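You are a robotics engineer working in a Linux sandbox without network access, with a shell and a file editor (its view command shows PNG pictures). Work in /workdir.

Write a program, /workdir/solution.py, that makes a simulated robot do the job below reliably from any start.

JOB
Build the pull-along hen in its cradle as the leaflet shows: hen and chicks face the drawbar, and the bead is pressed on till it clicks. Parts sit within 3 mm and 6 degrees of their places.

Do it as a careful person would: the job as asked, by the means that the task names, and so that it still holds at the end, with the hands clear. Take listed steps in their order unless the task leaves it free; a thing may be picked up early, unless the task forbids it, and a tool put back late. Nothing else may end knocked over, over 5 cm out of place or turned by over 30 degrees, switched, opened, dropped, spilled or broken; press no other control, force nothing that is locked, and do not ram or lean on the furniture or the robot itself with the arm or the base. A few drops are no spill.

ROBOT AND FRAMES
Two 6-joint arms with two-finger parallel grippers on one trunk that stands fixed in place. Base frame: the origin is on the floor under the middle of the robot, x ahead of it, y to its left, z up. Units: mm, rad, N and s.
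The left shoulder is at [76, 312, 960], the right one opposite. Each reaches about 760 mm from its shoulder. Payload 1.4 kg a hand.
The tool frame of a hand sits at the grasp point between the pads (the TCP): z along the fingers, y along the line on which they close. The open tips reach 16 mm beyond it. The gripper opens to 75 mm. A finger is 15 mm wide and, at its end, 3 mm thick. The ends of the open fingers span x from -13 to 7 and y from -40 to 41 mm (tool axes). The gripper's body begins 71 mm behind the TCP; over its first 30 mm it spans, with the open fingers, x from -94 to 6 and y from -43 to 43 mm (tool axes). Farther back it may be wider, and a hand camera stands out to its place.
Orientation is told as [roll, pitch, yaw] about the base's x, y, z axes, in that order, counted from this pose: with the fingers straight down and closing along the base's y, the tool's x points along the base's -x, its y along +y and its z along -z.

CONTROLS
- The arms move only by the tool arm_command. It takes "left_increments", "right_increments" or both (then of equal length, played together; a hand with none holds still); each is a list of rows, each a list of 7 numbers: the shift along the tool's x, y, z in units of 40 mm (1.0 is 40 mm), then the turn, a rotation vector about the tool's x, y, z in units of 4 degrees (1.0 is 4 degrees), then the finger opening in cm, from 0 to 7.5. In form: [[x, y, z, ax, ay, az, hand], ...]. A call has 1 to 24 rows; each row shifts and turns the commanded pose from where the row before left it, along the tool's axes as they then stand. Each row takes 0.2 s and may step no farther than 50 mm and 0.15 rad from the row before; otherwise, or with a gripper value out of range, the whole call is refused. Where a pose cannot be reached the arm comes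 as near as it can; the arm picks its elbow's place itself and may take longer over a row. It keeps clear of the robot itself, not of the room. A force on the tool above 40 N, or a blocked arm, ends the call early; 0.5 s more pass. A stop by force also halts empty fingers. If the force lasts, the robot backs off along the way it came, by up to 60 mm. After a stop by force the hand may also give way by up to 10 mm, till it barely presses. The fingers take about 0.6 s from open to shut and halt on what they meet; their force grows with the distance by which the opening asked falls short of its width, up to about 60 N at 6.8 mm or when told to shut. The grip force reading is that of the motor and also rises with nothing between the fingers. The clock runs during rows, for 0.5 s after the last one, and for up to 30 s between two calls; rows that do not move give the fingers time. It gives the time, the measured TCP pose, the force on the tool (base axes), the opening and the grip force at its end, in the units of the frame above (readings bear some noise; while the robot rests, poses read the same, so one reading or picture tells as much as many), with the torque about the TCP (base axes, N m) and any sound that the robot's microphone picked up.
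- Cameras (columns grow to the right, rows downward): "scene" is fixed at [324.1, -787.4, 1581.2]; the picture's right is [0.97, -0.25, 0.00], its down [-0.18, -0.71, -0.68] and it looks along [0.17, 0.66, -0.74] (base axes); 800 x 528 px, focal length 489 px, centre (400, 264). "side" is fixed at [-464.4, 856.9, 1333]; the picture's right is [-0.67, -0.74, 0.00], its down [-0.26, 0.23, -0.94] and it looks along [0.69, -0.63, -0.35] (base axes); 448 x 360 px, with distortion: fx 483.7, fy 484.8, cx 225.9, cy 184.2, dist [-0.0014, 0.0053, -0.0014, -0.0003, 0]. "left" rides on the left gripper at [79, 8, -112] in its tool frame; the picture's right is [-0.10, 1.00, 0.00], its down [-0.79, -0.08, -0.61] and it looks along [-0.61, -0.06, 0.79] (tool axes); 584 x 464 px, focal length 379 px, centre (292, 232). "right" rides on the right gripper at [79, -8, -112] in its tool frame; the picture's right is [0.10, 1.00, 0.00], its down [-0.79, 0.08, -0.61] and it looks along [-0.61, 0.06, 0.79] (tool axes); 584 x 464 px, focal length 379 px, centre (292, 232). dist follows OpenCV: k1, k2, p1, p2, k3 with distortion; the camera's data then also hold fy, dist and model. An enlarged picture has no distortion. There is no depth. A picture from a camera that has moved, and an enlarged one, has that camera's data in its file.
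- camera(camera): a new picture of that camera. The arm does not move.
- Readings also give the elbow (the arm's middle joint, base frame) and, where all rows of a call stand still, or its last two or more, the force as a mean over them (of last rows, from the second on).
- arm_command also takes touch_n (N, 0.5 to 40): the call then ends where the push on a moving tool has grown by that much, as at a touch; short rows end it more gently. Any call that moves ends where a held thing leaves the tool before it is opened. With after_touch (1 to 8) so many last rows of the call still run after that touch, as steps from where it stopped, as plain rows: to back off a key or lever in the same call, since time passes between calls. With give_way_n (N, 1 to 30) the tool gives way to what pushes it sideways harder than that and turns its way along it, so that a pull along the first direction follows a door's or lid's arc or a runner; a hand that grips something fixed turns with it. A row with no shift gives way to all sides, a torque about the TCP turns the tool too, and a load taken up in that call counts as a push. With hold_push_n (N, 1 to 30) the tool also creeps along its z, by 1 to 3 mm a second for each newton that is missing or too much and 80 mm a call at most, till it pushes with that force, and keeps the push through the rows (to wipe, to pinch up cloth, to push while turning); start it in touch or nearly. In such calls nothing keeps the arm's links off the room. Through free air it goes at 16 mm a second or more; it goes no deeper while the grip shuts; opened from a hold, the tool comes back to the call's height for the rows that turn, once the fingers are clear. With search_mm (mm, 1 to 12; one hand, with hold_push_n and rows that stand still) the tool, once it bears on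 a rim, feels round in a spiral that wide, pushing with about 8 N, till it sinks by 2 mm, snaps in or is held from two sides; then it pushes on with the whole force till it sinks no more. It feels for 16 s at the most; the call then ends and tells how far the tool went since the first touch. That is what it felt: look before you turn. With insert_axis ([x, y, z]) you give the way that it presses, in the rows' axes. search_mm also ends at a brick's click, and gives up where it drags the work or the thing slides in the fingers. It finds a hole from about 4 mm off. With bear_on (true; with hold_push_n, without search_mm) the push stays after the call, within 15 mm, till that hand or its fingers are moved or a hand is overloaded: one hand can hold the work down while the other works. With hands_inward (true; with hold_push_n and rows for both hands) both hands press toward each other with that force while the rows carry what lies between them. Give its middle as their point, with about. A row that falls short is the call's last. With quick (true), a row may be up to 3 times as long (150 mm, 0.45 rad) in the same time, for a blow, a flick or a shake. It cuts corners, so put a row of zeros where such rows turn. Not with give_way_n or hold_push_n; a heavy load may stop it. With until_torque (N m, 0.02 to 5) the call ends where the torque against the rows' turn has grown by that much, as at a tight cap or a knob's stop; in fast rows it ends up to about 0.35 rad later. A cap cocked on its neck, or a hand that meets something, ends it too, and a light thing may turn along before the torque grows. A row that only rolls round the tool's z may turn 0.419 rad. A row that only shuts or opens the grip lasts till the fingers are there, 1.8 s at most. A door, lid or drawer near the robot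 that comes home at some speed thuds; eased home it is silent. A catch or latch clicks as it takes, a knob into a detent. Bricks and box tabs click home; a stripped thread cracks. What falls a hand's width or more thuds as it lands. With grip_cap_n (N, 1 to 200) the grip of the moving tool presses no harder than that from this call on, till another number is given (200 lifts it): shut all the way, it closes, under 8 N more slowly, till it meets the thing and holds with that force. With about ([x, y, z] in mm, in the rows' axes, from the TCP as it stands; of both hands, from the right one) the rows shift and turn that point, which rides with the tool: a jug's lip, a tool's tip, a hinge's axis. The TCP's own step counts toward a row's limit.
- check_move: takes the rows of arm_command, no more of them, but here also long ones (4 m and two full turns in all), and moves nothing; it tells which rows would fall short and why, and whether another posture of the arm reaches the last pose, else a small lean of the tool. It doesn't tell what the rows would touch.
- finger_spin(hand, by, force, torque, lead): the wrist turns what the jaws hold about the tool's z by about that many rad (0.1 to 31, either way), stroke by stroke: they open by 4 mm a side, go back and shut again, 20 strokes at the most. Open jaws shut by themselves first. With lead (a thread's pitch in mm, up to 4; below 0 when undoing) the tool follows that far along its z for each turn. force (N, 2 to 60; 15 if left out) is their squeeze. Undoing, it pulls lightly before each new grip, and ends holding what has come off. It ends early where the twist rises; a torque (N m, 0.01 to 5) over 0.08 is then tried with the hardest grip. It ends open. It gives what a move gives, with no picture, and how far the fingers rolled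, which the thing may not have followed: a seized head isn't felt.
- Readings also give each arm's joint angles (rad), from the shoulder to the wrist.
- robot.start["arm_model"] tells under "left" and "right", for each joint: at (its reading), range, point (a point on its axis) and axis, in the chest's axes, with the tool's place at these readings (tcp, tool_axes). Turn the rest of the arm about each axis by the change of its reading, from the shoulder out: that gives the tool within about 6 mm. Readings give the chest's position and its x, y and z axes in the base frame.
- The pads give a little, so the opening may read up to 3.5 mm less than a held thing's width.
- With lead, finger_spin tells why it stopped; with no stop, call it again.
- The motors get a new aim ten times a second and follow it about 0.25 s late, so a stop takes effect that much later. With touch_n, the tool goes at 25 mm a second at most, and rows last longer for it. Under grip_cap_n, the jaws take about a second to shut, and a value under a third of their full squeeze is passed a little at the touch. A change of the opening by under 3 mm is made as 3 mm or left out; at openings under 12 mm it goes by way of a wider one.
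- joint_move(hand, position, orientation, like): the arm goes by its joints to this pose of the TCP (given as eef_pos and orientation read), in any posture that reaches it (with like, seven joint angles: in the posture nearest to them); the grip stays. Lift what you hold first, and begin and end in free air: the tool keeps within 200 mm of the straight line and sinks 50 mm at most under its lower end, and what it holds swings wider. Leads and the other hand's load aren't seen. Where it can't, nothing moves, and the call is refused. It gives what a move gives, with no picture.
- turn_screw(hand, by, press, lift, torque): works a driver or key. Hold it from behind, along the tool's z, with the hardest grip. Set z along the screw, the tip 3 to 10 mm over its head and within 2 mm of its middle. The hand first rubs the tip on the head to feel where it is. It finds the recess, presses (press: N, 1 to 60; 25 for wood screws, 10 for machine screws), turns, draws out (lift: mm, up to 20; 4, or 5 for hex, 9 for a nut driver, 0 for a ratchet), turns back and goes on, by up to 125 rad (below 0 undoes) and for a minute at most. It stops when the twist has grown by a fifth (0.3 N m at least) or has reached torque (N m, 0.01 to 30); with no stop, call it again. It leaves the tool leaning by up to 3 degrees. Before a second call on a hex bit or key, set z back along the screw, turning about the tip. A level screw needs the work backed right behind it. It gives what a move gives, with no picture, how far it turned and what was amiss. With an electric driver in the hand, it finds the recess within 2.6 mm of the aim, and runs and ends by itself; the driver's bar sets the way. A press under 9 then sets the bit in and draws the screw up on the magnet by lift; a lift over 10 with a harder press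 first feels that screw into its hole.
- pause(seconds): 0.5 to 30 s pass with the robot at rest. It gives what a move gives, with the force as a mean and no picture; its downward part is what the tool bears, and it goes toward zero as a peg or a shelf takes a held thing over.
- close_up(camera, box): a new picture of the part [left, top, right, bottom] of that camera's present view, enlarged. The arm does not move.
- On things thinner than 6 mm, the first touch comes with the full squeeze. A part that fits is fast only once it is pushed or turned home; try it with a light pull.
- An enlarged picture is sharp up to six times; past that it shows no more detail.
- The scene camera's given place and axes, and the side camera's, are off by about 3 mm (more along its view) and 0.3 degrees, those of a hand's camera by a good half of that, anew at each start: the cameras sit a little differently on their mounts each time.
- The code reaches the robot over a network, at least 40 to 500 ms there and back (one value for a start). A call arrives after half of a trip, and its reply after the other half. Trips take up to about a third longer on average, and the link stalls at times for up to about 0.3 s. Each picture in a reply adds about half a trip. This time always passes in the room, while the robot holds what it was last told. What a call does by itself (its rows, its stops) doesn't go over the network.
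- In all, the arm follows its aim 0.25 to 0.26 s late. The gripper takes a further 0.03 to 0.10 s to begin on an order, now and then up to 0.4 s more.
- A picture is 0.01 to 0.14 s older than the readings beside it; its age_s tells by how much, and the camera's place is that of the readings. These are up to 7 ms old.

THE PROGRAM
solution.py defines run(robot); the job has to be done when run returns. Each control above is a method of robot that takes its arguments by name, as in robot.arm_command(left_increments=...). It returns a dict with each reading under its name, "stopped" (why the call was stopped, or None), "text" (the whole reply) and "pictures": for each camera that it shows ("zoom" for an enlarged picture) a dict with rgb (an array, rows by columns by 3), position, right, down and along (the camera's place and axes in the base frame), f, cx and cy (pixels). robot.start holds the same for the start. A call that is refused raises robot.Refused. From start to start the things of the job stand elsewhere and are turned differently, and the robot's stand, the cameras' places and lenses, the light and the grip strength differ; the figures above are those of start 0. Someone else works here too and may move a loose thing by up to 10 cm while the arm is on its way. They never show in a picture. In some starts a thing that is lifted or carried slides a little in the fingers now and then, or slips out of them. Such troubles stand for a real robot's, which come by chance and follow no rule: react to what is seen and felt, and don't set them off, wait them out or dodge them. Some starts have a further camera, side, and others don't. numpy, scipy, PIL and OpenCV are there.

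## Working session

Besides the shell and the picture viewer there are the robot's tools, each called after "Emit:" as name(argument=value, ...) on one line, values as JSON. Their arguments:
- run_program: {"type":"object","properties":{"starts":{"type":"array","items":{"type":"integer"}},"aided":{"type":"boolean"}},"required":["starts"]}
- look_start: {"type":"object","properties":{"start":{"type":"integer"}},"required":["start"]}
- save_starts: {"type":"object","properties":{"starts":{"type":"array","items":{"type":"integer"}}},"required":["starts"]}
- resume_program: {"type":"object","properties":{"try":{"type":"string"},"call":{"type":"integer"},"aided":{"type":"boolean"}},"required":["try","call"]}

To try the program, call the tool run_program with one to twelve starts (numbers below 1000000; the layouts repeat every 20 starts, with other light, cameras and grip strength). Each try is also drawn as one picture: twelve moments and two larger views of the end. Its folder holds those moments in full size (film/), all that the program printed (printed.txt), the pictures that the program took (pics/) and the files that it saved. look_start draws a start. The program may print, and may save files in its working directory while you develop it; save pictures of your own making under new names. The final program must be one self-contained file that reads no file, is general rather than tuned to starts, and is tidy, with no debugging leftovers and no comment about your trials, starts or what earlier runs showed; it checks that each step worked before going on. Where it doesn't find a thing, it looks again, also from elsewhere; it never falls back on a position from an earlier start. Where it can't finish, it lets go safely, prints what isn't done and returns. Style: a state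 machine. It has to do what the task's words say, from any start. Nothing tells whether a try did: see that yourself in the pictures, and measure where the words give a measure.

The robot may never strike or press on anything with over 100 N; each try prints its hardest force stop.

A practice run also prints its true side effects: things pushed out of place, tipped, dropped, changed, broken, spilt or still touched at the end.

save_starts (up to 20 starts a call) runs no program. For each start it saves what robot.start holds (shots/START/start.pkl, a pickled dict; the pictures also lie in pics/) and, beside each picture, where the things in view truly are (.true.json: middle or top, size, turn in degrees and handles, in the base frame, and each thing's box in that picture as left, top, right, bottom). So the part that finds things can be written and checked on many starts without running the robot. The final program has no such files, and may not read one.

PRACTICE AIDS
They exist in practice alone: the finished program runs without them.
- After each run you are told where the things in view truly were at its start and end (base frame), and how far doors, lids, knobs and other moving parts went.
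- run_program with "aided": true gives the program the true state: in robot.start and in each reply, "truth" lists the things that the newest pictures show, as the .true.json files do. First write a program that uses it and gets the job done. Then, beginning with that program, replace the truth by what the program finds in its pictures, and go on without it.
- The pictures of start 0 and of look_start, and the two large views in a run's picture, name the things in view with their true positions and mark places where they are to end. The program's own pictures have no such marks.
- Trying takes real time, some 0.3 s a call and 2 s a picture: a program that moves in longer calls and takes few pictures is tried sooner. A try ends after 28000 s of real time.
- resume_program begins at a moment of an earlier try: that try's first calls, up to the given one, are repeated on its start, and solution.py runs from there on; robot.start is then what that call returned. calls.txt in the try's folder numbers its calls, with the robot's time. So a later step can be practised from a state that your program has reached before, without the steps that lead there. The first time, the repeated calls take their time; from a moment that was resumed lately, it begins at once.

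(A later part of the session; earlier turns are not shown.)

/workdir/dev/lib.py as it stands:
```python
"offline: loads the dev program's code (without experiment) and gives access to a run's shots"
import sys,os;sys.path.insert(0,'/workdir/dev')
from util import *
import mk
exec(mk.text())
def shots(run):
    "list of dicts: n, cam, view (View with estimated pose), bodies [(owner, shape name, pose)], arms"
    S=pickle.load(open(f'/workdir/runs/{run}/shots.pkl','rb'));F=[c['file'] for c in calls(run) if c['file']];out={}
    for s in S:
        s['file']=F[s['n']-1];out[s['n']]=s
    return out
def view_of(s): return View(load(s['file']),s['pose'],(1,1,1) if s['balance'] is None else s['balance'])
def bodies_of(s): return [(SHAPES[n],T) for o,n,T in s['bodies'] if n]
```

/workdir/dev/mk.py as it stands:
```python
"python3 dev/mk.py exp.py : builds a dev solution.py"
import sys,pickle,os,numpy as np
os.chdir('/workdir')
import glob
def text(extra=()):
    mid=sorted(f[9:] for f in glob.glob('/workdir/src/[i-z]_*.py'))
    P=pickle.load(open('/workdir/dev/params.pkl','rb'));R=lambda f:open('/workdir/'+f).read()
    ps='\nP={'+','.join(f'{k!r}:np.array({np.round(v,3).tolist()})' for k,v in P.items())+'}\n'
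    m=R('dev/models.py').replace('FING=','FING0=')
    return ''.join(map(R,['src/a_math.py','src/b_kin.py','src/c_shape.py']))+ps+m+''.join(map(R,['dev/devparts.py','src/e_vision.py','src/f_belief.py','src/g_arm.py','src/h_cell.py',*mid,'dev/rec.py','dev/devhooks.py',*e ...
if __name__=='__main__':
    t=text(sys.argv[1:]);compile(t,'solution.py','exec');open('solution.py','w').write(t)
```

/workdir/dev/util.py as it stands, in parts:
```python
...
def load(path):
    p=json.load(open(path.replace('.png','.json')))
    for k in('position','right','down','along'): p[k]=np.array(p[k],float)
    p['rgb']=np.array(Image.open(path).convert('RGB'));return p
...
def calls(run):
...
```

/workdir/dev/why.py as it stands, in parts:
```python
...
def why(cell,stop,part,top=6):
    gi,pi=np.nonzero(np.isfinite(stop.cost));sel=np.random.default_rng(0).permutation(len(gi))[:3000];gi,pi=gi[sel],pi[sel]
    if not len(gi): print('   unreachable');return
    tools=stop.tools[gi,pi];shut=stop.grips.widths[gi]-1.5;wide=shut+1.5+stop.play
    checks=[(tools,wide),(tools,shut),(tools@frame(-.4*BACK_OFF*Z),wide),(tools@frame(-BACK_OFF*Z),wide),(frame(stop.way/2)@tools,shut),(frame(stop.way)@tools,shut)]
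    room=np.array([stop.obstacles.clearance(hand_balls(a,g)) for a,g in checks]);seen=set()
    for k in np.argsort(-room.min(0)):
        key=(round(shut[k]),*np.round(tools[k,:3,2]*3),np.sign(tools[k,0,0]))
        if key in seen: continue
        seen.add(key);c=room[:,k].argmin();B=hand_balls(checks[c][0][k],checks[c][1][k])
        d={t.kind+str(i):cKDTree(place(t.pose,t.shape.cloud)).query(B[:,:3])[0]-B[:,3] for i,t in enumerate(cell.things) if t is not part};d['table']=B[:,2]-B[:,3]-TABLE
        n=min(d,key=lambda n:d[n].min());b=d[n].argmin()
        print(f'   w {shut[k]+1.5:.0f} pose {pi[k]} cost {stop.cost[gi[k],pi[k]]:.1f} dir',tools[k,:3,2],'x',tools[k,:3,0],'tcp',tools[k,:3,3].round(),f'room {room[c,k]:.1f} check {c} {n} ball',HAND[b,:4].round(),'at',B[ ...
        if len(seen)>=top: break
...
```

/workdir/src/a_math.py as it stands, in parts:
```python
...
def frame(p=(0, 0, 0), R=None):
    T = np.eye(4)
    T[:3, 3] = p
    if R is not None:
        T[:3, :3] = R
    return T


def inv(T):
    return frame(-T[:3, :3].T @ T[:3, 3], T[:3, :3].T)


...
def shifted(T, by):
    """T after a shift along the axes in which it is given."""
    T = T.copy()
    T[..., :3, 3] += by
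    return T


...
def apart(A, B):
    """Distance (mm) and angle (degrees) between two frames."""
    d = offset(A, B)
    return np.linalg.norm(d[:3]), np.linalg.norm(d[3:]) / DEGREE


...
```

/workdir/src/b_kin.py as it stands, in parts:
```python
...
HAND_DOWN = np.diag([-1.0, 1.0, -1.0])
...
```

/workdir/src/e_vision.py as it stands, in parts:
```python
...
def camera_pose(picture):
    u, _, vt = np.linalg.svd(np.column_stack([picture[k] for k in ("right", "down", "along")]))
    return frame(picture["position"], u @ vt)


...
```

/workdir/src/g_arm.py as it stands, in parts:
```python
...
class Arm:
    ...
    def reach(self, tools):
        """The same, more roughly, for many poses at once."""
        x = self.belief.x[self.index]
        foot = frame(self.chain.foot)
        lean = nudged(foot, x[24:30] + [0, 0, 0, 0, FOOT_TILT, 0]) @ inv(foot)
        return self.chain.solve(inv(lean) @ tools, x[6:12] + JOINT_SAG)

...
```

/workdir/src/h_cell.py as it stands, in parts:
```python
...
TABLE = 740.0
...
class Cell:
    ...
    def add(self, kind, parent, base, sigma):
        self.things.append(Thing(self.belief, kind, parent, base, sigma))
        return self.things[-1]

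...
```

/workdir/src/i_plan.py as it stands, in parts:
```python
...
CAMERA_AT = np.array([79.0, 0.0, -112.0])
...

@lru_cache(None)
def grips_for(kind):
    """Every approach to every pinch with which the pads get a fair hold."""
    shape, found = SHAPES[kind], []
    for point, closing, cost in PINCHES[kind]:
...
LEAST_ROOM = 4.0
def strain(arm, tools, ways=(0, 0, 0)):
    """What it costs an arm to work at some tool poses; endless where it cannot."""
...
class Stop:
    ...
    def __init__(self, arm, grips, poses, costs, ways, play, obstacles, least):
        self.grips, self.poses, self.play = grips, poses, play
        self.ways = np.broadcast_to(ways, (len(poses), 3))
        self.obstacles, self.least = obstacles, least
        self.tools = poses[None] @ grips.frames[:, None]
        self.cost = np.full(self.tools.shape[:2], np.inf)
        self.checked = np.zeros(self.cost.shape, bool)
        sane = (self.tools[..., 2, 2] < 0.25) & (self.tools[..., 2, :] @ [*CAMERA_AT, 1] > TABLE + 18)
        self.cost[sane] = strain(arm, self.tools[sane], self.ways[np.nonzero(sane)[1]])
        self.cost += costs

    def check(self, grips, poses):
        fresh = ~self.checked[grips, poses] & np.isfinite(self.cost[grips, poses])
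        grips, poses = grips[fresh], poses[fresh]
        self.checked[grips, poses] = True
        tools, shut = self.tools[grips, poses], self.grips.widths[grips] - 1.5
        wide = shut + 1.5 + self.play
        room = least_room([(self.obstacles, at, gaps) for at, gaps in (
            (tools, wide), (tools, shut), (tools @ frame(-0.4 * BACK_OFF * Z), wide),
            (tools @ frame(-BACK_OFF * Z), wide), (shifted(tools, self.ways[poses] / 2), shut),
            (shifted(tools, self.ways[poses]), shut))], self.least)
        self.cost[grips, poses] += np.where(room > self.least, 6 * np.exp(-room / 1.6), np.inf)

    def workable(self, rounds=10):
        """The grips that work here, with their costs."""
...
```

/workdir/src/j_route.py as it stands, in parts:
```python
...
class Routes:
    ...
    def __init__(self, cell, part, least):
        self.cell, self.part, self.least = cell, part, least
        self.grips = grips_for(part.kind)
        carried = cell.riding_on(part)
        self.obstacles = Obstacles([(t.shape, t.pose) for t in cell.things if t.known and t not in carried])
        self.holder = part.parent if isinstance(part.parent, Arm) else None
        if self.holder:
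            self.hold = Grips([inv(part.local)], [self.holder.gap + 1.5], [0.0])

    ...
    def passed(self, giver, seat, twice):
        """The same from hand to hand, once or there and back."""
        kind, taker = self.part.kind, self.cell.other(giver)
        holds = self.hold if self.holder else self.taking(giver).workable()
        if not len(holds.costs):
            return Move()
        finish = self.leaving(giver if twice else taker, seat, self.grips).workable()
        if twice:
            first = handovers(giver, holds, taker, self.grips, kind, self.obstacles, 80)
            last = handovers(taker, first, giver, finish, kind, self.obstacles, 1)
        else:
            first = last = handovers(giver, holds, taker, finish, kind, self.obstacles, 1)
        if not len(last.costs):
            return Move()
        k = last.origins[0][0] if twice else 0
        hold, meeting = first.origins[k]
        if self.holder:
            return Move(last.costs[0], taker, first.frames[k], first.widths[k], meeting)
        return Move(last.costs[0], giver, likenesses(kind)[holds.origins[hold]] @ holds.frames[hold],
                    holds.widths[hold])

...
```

```bash
cd /workdir && python3 - <<'E'
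s=open('src/j_route.py').read()
s=s.replace('''    @lru_cache(None)
    def taking(self, arm, seat=None):
        """With no seat, the part is taken where it is."""
''','''    def _taking(self, arm, seat):
        """With no seat, the part is taken where it is."""
''').replace('''    @lru_cache(None)
    def leaving(self''','''    def _leaving(self''').replace('''        self.holder = part.parent if''','''        self.taking, self.leaving = lru_cache(None)(self._taking), lru_cache(None)(self._leaving)
        self.holder = part.parent if''').replace("self.taking(giver).workable()","self.taking(giver, None).workable()")
open('src/j_route.py','w').write(s)
s=open('src/i_plan.py').read()
i=s.index("        self.tools = poses[None]");j=s.index("    def check(self")
s=s[:i]+'''        self.cost = np.full((len(grips.frames), len(poses)), np.inf)
        self.checked = np.zeros(self.cost.shape, bool)
        for k, pose in enumerate(poses):
            tools = pose @ grips.frames
            sane = (tools[:, 2, 2] < 0.25) & (tools[:, 2] @ [*CAMERA_AT, 1] > TABLE + 18)
            sane[sane] = arm.reach(tools[sane])[1] > LEAST_ROOM
            if sane.any():
                self.cost[sane, k] = strain(arm, tools[sane], self.ways[k])
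        self.cost += costs

'''+s[j:]
s=s.replace("tools, shut = self.tools[grips, poses], self","tools, shut = self.poses[poses] @ self.grips.frames[grips], self")
open('src/i_plan.py','w').write(s)
s=open('dev/why.py').read()
s=s.replace("stop.tools[gi,pi]","stop.poses[pi]@stop.grips.frames[gi]").replace("frame(stop.way/2)@tools","shifted(tools,stop.ways[pi]/2)").replace("frame(stop.way)@tools","shifted(tools,stop.ways[pi])")
open('dev/why.py','w').write(s)
E
cd dev; (OMP_NUM_THREADS=1 python3 plantest.py 0 1 2 3 4 5 6 7 8 9 > /tmp/p1.txt 2>&1 &) ; (OMP_NUM_THREADS=1 python3 plantest.py 11 12 13 14 15 16 17 18 19 > /tmp/p2.txt 2>&1 &) ; sleep 100; cat /tmp/p1.txt /tmp/p2.txt; free -m; python3 - <<'E'
import pickle
L=pickle.load(open('/workdir/runs/010_start7/calls.pkl','rb'))
seen=set()
for n,kw,r,tag,k in L:
    t=r['text'];key=tuple(r.keys())
    if key not in seen: seen.add(key);print(n,key,'\n',t[-300:])
    if r.get('stopped'): print('STOP',r['stopped'])
print(set(l for n,kw,r,tag,k in L for l in r['text'].split('\n') if 'hear' in l or 'sound' in l or 'click' in l or 'thud' in l))
E
```

```text
0 L.R.11 L.2 L.6 L.1 L.R.11 R.3 L(6)6 L.2 L.4 L.1 R.3 RL(6)20 RL.13 R.3 RLR.18 RLR.21 R.5 R.1 R.1 R.1 64s
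11 L.R.11 L.2 L.6 L.2 L.R.11 L.3 L(6)6 L.2 L.4 L.1 R.3 RL(6)19 RL.13 R.3 RLR.18 RLR.19 R.5 R.1 R.1 R.1 63s
               total        used        free      shared  buff/cache   available
Mem:            3984        1929        1990          13         281        2054
Swap:              0           0           0
start ('stopped', 'text', 't', 'left_eef_pos', 'left_orientation', 'left_ft_force', 'left_moment', 'left_finger_gap', 'left_grip_force', 'left_joint angles', 'left_elbow', 'right_eef_pos', 'right_orientation', 'right_ft_force', 'right_moment', 'right_finger_gap', 'right_grip_force', 'right_joint angles', 'right_elbow', 'chest position', 'chest axes', 'truth', 'arm_model', 'pictures') 
 , -1.0, 0.2]
right_moment: [0.01, 0.03, 0.05]
right_finger_gap: 74.9
right_grip_force: 0.0
right_joint angles: [-0.616, 0.082, 0.0, 1.681, 1.375, 1.58, -0.611]
right_elbow: [93.8, -324.0, 1223.2]
chest position: [0.1, 0.0, 959.9]
chest axes: [[1.0, -0.0004, 0.0], [0.0004, 1.0, 0.0], [0.0, 0.0, 1.0]]
arm_command ('stopped', 'text', 't', 'left_eef_pos', 'left_orientation', 'left_ft_force', 'left_moment', 'left_finger_gap', 'left_grip_force', 'left_joint angles', 'left_elbow', 'right_eef_pos', 'right_orientation', 'right_ft_force', 'right_moment', 'right_finger_gap', 'right_grip_force', 'right_joint angles', 'right_elbow', "left joints allow a turn about the tool's z of", 'chest position', 'chest axes', 'truth', 'pictures') 
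 r_gap: 74.9
right_grip_force: 0.1
right_joint angles: [-0.618, 0.082, 0.0, 1.681, 1.375, 1.58, -0.611]
right_elbow: [93.8, -324.0, 1223.2]
left joints allow a turn about the tool's z of: [2.094, -2.094]
chest position: [0.1, 0.0, 959.9]
chest axes: [[1.0, 0.0, 0.0], [0.0, 1.0, 0.0], [0.0, 0.0, 1.0]]
camera ('stopped', 'text', 'taken', 'truth', 'pictures') 
 taken
arm_command ('stopped', 'text', 't', 'left_eef_pos', 'left_orientation', 'left_ft_force', 'left_moment', 'left_finger_gap', 'left_grip_force', 'left_joint angles', 'left_elbow', 'right_eef_pos', 'right_orientation', 'right_ft_force', 'right_moment', 'right_finger_gap', 'right_grip_force', 'right_joint angles', 'right_elbow', "right joints allow a turn about the tool's z of", 'chest position', 'chest axes', 'truth', 'pictures') 
 _gap: 74.9
right_grip_force: 0.1
right_joint angles: [0.323, 0.429, 0.0, 1.676, 0.784, 1.532, -0.113]
right_elbow: [182.8, -258.9, 1199.9]
right joints allow a turn about the tool's z of: [2.269, -1.92]
chest position: [0.1, 0.0, 959.9]
chest axes: [[1.0, 0.0, 0.0], [0.0, 1.0, 0.0], [0.0, 0.0, 1.0]]
arm_command ('stopped', 'text', 't', 'left_eef_pos', 'left_orientation', 'left_ft_force', 'left_mean force', 'left_moment', 'left_finger_gap', 'left_grip_force', 'left_joint angles', 'left_elbow', 'right_eef_pos', 'right_orientation', 'right_ft_force', 'right_mean force', 'right_moment', 'right_finger_gap', 'right_grip_force', 'right_joint angles', 'right_elbow', "left joints allow a turn about the tool's z of", 'chest position', 'chest axes', 'truth', 'pictures') 
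 ger_gap: 74.9
right_grip_force: 0.1
right_joint angles: [-0.6, 0.094, 0.0, 1.67, 1.384, 1.585, -0.627]
right_elbow: [97.1, -325.0, 1222.9]
left joints allow a turn about the tool's z of: [2.094, -2.094]
chest position: [0.1, 0.0, 959.9]
chest axes: [[1.0, 0.0, 0.0], [0.0, 1.0, 0.0], [0.0, 0.0, 1.0]]
close_up ('stopped', 'text', '1.91 times; it has an f, cx and cy of its own', 'truth', 'pictures') 
 1.91 times; it has an f, cx and cy of its own
close_up ('stopped', 'text', '2.68 times; it has an f, cx and cy of its own', 'truth', 'pictures') 
 2.68 times; it has an f, cx and cy of its own
close_up ('stopped', 'text', '4.00 times; it has an f, cx and cy of its own', 'truth', 'pictures') 
 4.00 times; it has an f, cx and cy of its own
close_up ('stopped', 'text', '3.54 times; it has an f, cx and cy of its own', 'truth', 'pictures') 
 3.54 times; it has an f, cx and cy of its own
close_up ('stopped', 'text', '4.02 times; it has an f, cx and cy of its own', 'truth', 'pictures') 
 4.02 times; it has an f, cx and cy of its own
close_up ('stopped', 'text', '3.67 times; it has an f, cx and cy of its own', 'truth', 'pictures') 
 3.67 times; it has an f, cx and cy of its own
close_up ('stopped', 'text', '5.97 times; it has an f, cx and cy of its own', 'truth', 'pictures') 
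 5.97 times; it has an f, cx and cy of its own
arm_command ('stopped', 'text', 't', 'left_eef_pos', 'left_orientation', 'left_ft_force', 'left_mean force', 'left_moment', 'left_finger_gap', 'left_grip_force', 'left_joint angles', 'left_elbow', 'right_eef_pos', 'right_orientation', 'right_ft_force', 'right_mean force', 'right_moment', 'right_finger_gap', 'right_grip_force', 'right_joint angles', 'right_elbow', "right joints allow a turn about the tool's z of", 'chest position', 'chest axes', 'truth', 'pictures') 
 _gap: 74.9
right_grip_force: 0.2
right_joint angles: [0.525, 0.628, 0.0, 1.34, 1.456, 1.571, -0.024]
right_elbow: [210.9, -212.0, 1174.0]
right joints allow a turn about the tool's z of: [2.094, -2.094]
chest position: [0.1, 0.0, 959.9]
chest axes: [[1.0, 0.0, 0.0], [0.0, 1.0, 0.0], [0.0, 0.0, 1.0]]
close_up ('stopped', 'text', '1.97 times; it has an f, cx and cy of its own', 'truth', 'pictures') 
 1.97 times; it has an f, cx and cy of its own
close_up ('stopped', 'text', '2.75 times; it has an f, cx and cy of its own', 'truth', 'pictures') 
 2.75 times; it has an f, cx and cy of its own
close_up ('stopped', 'text', '4.14 times; it has an f, cx and cy of its own', 'truth', 'pictures') 
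 4.14 times; it has an f, cx and cy of its own
close_up ('stopped', 'text', '3.77 times; it has an f, cx and cy of its own', 'truth', 'pictures') 
 3.77 times; it has an f, cx and cy of its own
close_up ('stopped', 'text', '3.91 times; it has an f, cx and cy of its own', 'truth', 'pictures') 
 3.91 times; it has an f, cx and cy of its own
close_up ('stopped', 'text', '4.08 times; it has an f, cx and cy of its own', 'truth', 'pictures') 
 4.08 times; it has an f, cx and cy of its own
close_up ('stopped', 'text', '4.65 times; it has an f, cx and cy of its own', 'truth', 'pictures') 
 4.65 times; it has an f, cx and cy of its own
close_up ('stopped', 'text', '1.64 times; it has an f, cx and cy of its own', 'truth', 'pictures') 
 1.64 times; it has an f, cx and cy of its own
close_up ('stopped', 'text', '6.00 times; it has an f, cx and cy of its own', 'truth', 'pictures') 
 6.00 times; it has an f, cx and cy of its own
close_up ('stopped', 'text', '2.30 times; it has an f, cx and cy of its own', 'truth', 'pictures') 
 2.30 times; it has an f, cx and cy of its own
arm_command ('stopped', 'text', 't', 'left_eef_pos', 'left_orientation', 'left_ft_force', 'left_moment', 'left_finger_gap', 'left_grip_force', 'left_joint angles', 'left_elbow', 'right_eef_pos', 'right_orientation', 'right_ft_force', 'right_moment', 'right_finger_gap', 'right_grip_force', 'right_joint angles', 'right_elbow', "right joints allow a turn about the tool's z of", 'chest position', 'chest axes', 'stopped in row 4 (right hand)', 'truth', 'pictures') 
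 0, -374.0, 1180.0]
right joints allow a turn about the tool's z of: [2.618, -1.571]
chest position: [-0.1, 0.1, 959.9]
chest axes: [[1.0, 0.0, 0.0002], [0.0, 1.0, -0.0001], [-0.0002, 0.0001, 1.0]]
stopped in row 4 (right hand): the held thing left the tool; the commanded pose is now the measured one
STOP stopped in row 4 (right hand): the held thing left the tool; the commanded pose is now the measured one
close_up ('stopped', 'text', '2.25 times; it has an f, cx and cy of its own', 'truth', 'pictures') 
 2.25 times; it has an f, cx and cy of its own
arm_command ('stopped', 'text', 't', 'left_eef_pos', 'left_orientation', 'left_ft_force', 'left_moment', 'left_finger_gap', 'left_grip_force', 'left_joint angles', 'left_elbow', 'right_eef_pos', 'right_orientation', 'right_ft_force', 'right_moment', 'right_finger_gap', 'right_grip_force', 'right_joint angles', 'right_elbow', "right joints allow a turn about the tool's z of", 'chest position', 'chest axes', 'stopped in row 1 (right hand)', 'truth', 'pictures') 
 ht_elbow: [213.9, -375.9, 1175.8]
right joints allow a turn about the tool's z of: [2.618, -1.571]
chest position: [0.1, 0.0, 959.9]
chest axes: [[1.0, 0.0, 0.0], [0.0, 1.0, 0.0], [0.0, 0.0, 1.0]]
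stopped in row 1 (right hand): the held thing left the tool; the commanded pose is now the measured one
STOP stopped in row 1 (right hand): the held thing left the tool; the commanded pose is now the measured one
close_up ('stopped', 'text', '1.60 times; it has an f, cx and cy of its own', 'truth', 'pictures') 
 1.60 times; it has an f, cx and cy of its own
close_up ('stopped', 'text', '1.00 times; it has an f, cx and cy of its own', 'truth', 'pictures') 
 1.00 times; it has an f, cx and cy of its own
close_up ('stopped', 'text', '1.67 times; it has an f, cx and cy of its own', 'truth', 'pictures') 
 1.67 times; it has an f, cx and cy of its own
close_up ('stopped', 'text', '2.49 times; it has an f, cx and cy of its own', 'truth', 'pictures') 
 2.49 times; it has an f, cx and cy of its own
close_up ('stopped', 'text', '5.16 times; it has an f, cx and cy of its own', 'truth', 'pictures') 
 5.16 times; it has an f, cx and cy of its own
close_up ('stopped', 'text', '4.71 times; it has an f, cx and cy of its own', 'truth', 'pictures') 
 4.71 times; it has an f, cx and cy of its own
set()
```

```bash
cd /workdir/dev && cat /tmp/p1.txt /tmp/p2.txt; python3 - <<'E'
from lib import *
C=calls('010_start7');d=[]
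M={}
for c in C:
    if c['name']=='camera' and c['kw']['camera'] in('left','right'):
        h=c['kw']['camera'];s=c['state'];p=c['r']['pictures'][h]
        read=frame(s[h+'_eef_pos'],Rotation.from_euler('xyz',s[h+'_orientation']).as_matrix()@HAND_DOWN)
        m=inv(read)@camera_pose(p);M.setdefault(h,m);d.append(apart(M[h],m))
d=np.array(d);print(np.percentile(d,[50,90,100],axis=0))
print({k:v for k,v in p.items()})
E
```

```text
0 L.R.11 L.2 L.6 L.1 L.R.11 R.3 L(6)6 L.2 L.4 L.1 R.3 RL(6)20 RL.13 R.3 RLR.18 RLR.21 R.5 R.1 R.1 R.1 64s
1 L.R.11 L.2 L.6 L.1 R(6)6 R.2 L(6)6 L.2 L.4 L.1 R.3 RL(6)19 RL.14 R.4 RLR.19 RLR.20 R.6 R.1 R.1 R.1 51s
2 L.R.11 L.2 L.7 L.2 L.R.11 L.3 L(6)6 L.2 L.4 L.1 R.3 RL(6)19 RL.14 R.4 RLR.19 RLR.21 R.6 R.1 R.1 R.1 53s
11 L.R.11 L.2 L.6 L.2 L.R.11 L.3 L(6)6 L.2 L.4 L.1 R.3 RL(6)19 RL.13 R.3 RLR.18 RLR.19 R.5 R.1 R.1 R.1 63s
12 L.R.11 L.2 L.6 L.2 L.R.11 L.3 L(6)6 L.2 L.4 L.1 R.3 RL(6)19 RL.13 R.3 R.7 R.5 R.5 R.1 R.1 R.1 38s
13 L.R.11 L.2 L.6 L.2 R(6)6 R.2 L(6)6 L.2 L.4 L.1 R.3 RL(6)20 RL.13 RLR.18 RLR.17 RLR.19 R.6 R.1 R.1 R.1 56s
[[0.24 0.09]
 [0.52 0.14]
 [1.13 0.17]]
{'position': array([368.5,  85.4, 908.3]), 'right': array([0.58, 0.81, 0.04]), 'down': array([ 0.36, -0.3 ,  0.88]), 'along': array([ 0.73, -0.5 , -0.47]), 'f': 379.0, 'cx': 292.0, 'cy': 232.0, 'age_s': 0.021}
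```

```bash
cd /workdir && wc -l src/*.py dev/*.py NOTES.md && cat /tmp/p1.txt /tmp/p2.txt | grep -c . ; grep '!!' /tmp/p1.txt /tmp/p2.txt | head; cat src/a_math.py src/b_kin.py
```

```text
    89 src/a_math.py
    70 src/b_kin.py
   130 src/c_shape.py
   320 src/e_vision.py
    84 src/f_belief.py
   149 src/g_arm.py
   107 src/h_cell.py
   249 src/i_plan.py
   218 src/j_route.py
    66 dev/devhooks.py
    12 dev/devparts.py
    23 dev/diag.py
   325 dev/e_vision_old.py
    34 dev/errfit.py
    51 dev/errfit2.py
    38 dev/exp1.py
    58 dev/exp2.py
    79 dev/exp3.py
    25 dev/handfit.py
   160 dev/k.py
    17 dev/kin0.py
    13 dev/lib.py
    12 dev/mk.py
    14 dev/mktrays.py
    63 dev/models.py
    59 dev/opt.py
    27 dev/params0.py
    31 dev/plantest.py
    21 dev/rec.py
    27 dev/refit.py
    21 dev/replay_cal.py
    34 dev/shapefit.py
    89 dev/shapeopt.py
    23 dev/simple.py
    17 dev/t1.py
    51 dev/util.py
    20 dev/why.py
    19 NOTES.md
  2845 total
8
import itertools
from functools import cached_property, lru_cache

import cv2
import numpy as np
from scipy.linalg import block_diag
from scipy.spatial import cKDTree
from scipy.spatial.transform import Rotation

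X, Y, Z = np.eye(3)
DEGREE = np.pi / 180


# ---------------------------------------------------------------- frames

def unit(v):
    v = np.asarray(v, float)
    return v / np.linalg.norm(v, axis=-1, keepdims=True)


def rot(vec):
    return cv2.Rodrigues(np.asarray(vec, float))[0]


def rotvec(R):
    return Rotation.from_matrix(R).as_rotvec()


def turn(axis, degrees):
    return rot(unit(axis) * degrees * DEGREE)


def frame(p=(0, 0, 0), R=None):
    T = np.eye(4)
    T[:3, 3] = p
    if R is not None:
        T[:3, :3] = R
    return T


def inv(T):
    return frame(-T[:3, :3].T @ T[:3, 3], T[:3, :3].T)


def place(T, points):
    return np.asarray(points, float) @ T[:3, :3].T + T[:3, 3]


def shifted(T, by):
    """T after a shift along the axes in which it is given."""
    T = T.copy()
    T[..., :3, 3] += by
    return T


def nudged(T, step):
    """T after a shift and a turn, both along its own axes."""
    return T @ frame(step[:3], rot(step[3:]))


def offset(A, B):
    """The step that takes A to B, along A's axes."""
    D = inv(A) @ B
    return np.r_[D[:3, 3], rotvec(D[:3, :3])]


def apart(A, B):
    """Distance (mm) and angle (degrees) between two frames."""
    d = offset(A, B)
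    return np.linalg.norm(d[:3]), np.linalg.norm(d[3:]) / DEGREE


def between(A, B, share):
    return nudged(A, offset(A, B) * share)


def yaw_of(T):
    return np.arctan2(T[1, 0] - T[0, 1], T[0, 0] + T[1, 1]) / DEGREE


def spread(mm, degrees):
    """Standard deviations of a frame's shift and turn."""
    return np.r_[np.ones(3) * mm, np.ones(3) * degrees * DEGREE]


def twists(T):
    """Turns a small step along T's own axes into a twist about the origin."""
    R = T[:3, :3]
    return np.block([[R, np.cross(T[:3, 3], R.T).T], [np.zeros((3, 3)), R]])


# ---------------------------------------------------------------- kinematics

HAND_DOWN = np.diag([-1.0, 1.0, -1.0])
UPPER_ARM, FOREARM, WRIST_LINK = 264.0, 252.24, 74.0
SHOULDER_OUT, ELBOW_ZERO = 20.0, 0.2402
TCP_FROM_WRIST = np.array([44.0, 0.0, 166.3])
JOINT_RANGE = np.array([[-2.583, 3.019], [-1.535, 2.059], [0.035, 3.054],
                        [-1.535, 1.535], [0.2, 2.94], [-2.059, 2.059]])


def tool_axes(direction, closing):
    """Tool axes with the fingers along a direction, closing as near as may be along another."""
    z = unit(direction)
    y = unit(closing - z * (np.asarray(closing) @ z))
    return np.column_stack([np.cross(y, z), y, z])


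class Chain:
    """The links of one arm: joint angles to tool pose and back."""

    def __init__(self, side, foot):
        self.sign = 1.0 if side == "left" else -1.0
        self.foot = np.asarray(foot, float)

    def joints(self, q):
        """A point on each joint's axis, the axes, and the tool's frame."""
        c, s = np.cos(q[0]), -self.sign * np.sin(q[0])
        out, across = np.array([c, s, 0.0]), np.array([-s, c, 0.0])
        pitch = q[1] + q[2] + q[3]
        upper, fore, link, fifth = (out * np.sin(a) + Z * np.cos(a) for a in
                                    (q[1], q[1] + q[2] - ELBOW_ZERO, pitch, pitch + np.pi / 2))
        shoulder = self.foot + SHOULDER_OUT * out
        elbow = shoulder + UPPER_ARM * upper
        bend = elbow + FOREARM * fore
        wrist = bend + WRIST_LINK * link
        z = link * np.sin(q[4]) - self.sign * across * np.cos(q[4])
        y = link * np.cos(q[4]) * self.sign + across * np.sin(q[4])
        c, s = np.cos(q[5]), -self.sign * np.sin(q[5])
        R = np.column_stack([fifth * c + y * s, y * c - fifth * s, z])
        return (np.array([self.foot, shoulder, elbow, bend, wrist, wrist]),
                np.array([-self.sign * Z, across, across, across, -self.sign * fifth, -self.sign * z]),
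                frame(wrist + R @ TCP_FROM_WRIST, R))

    def tool(self, q):
        return self.joints(q)[2]

    def solve(self, T, zeros=0.0):
        """Joint angles for tool poses, and the room (mm) left to the nearest limit."""
        x, y, z = T[..., :3, 0], T[..., :3, 1], T[..., :3, 2]
        wrist = T[..., :3, 3] - T[..., :3, :3] @ TCP_FROM_WRIST - self.foot
        heading = np.arctan2(wrist[..., 1], wrist[..., 0])
        c, s = np.cos(heading), np.sin(heading)
        x_out, y_out, z_out, reach = (v[..., 0] * c + v[..., 1] * s for v in (x, y, z, wrist))
        pitch = np.arctan2(z_out, z[..., 2]) % (2 * np.pi)
        r = reach - SHOULDER_OUT - WRIST_LINK * np.sin(pitch)
        h = wrist[..., 2] - WRIST_LINK * np.cos(pitch)
        span = np.hypot(r, h)
        elbow = np.arccos(np.clip((span ** 2 - UPPER_ARM ** 2 - FOREARM ** 2)
                                  / (2 * UPPER_ARM * FOREARM), -1, 1))
        upper = np.arctan2(r, h) - np.arctan2(FOREARM * np.sin(elbow),
                                              UPPER_ARM + FOREARM * np.cos(elbow))
        roll = np.arctan2(y[..., 2] * np.sin(pitch) - y_out * np.cos(pitch),
                          x_out * np.cos(pitch) - x[..., 2] * np.sin(pitch))
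        lean = np.arccos(np.clip(self.sign * (z[..., 0] * s - z[..., 1] * c), -1, 1))
        q = np.stack([-self.sign * heading, upper, elbow + ELBOW_ZERO,
                      pitch - upper - elbow - ELBOW_ZERO, lean, -self.sign * roll], -1) - zeros
        slack = np.minimum(q - JOINT_RANGE[:, 0], JOINT_RANGE[:, 1] - q)
        return q, np.minimum(UPPER_ARM + FOREARM - span, 110 * slack.min(-1))
```

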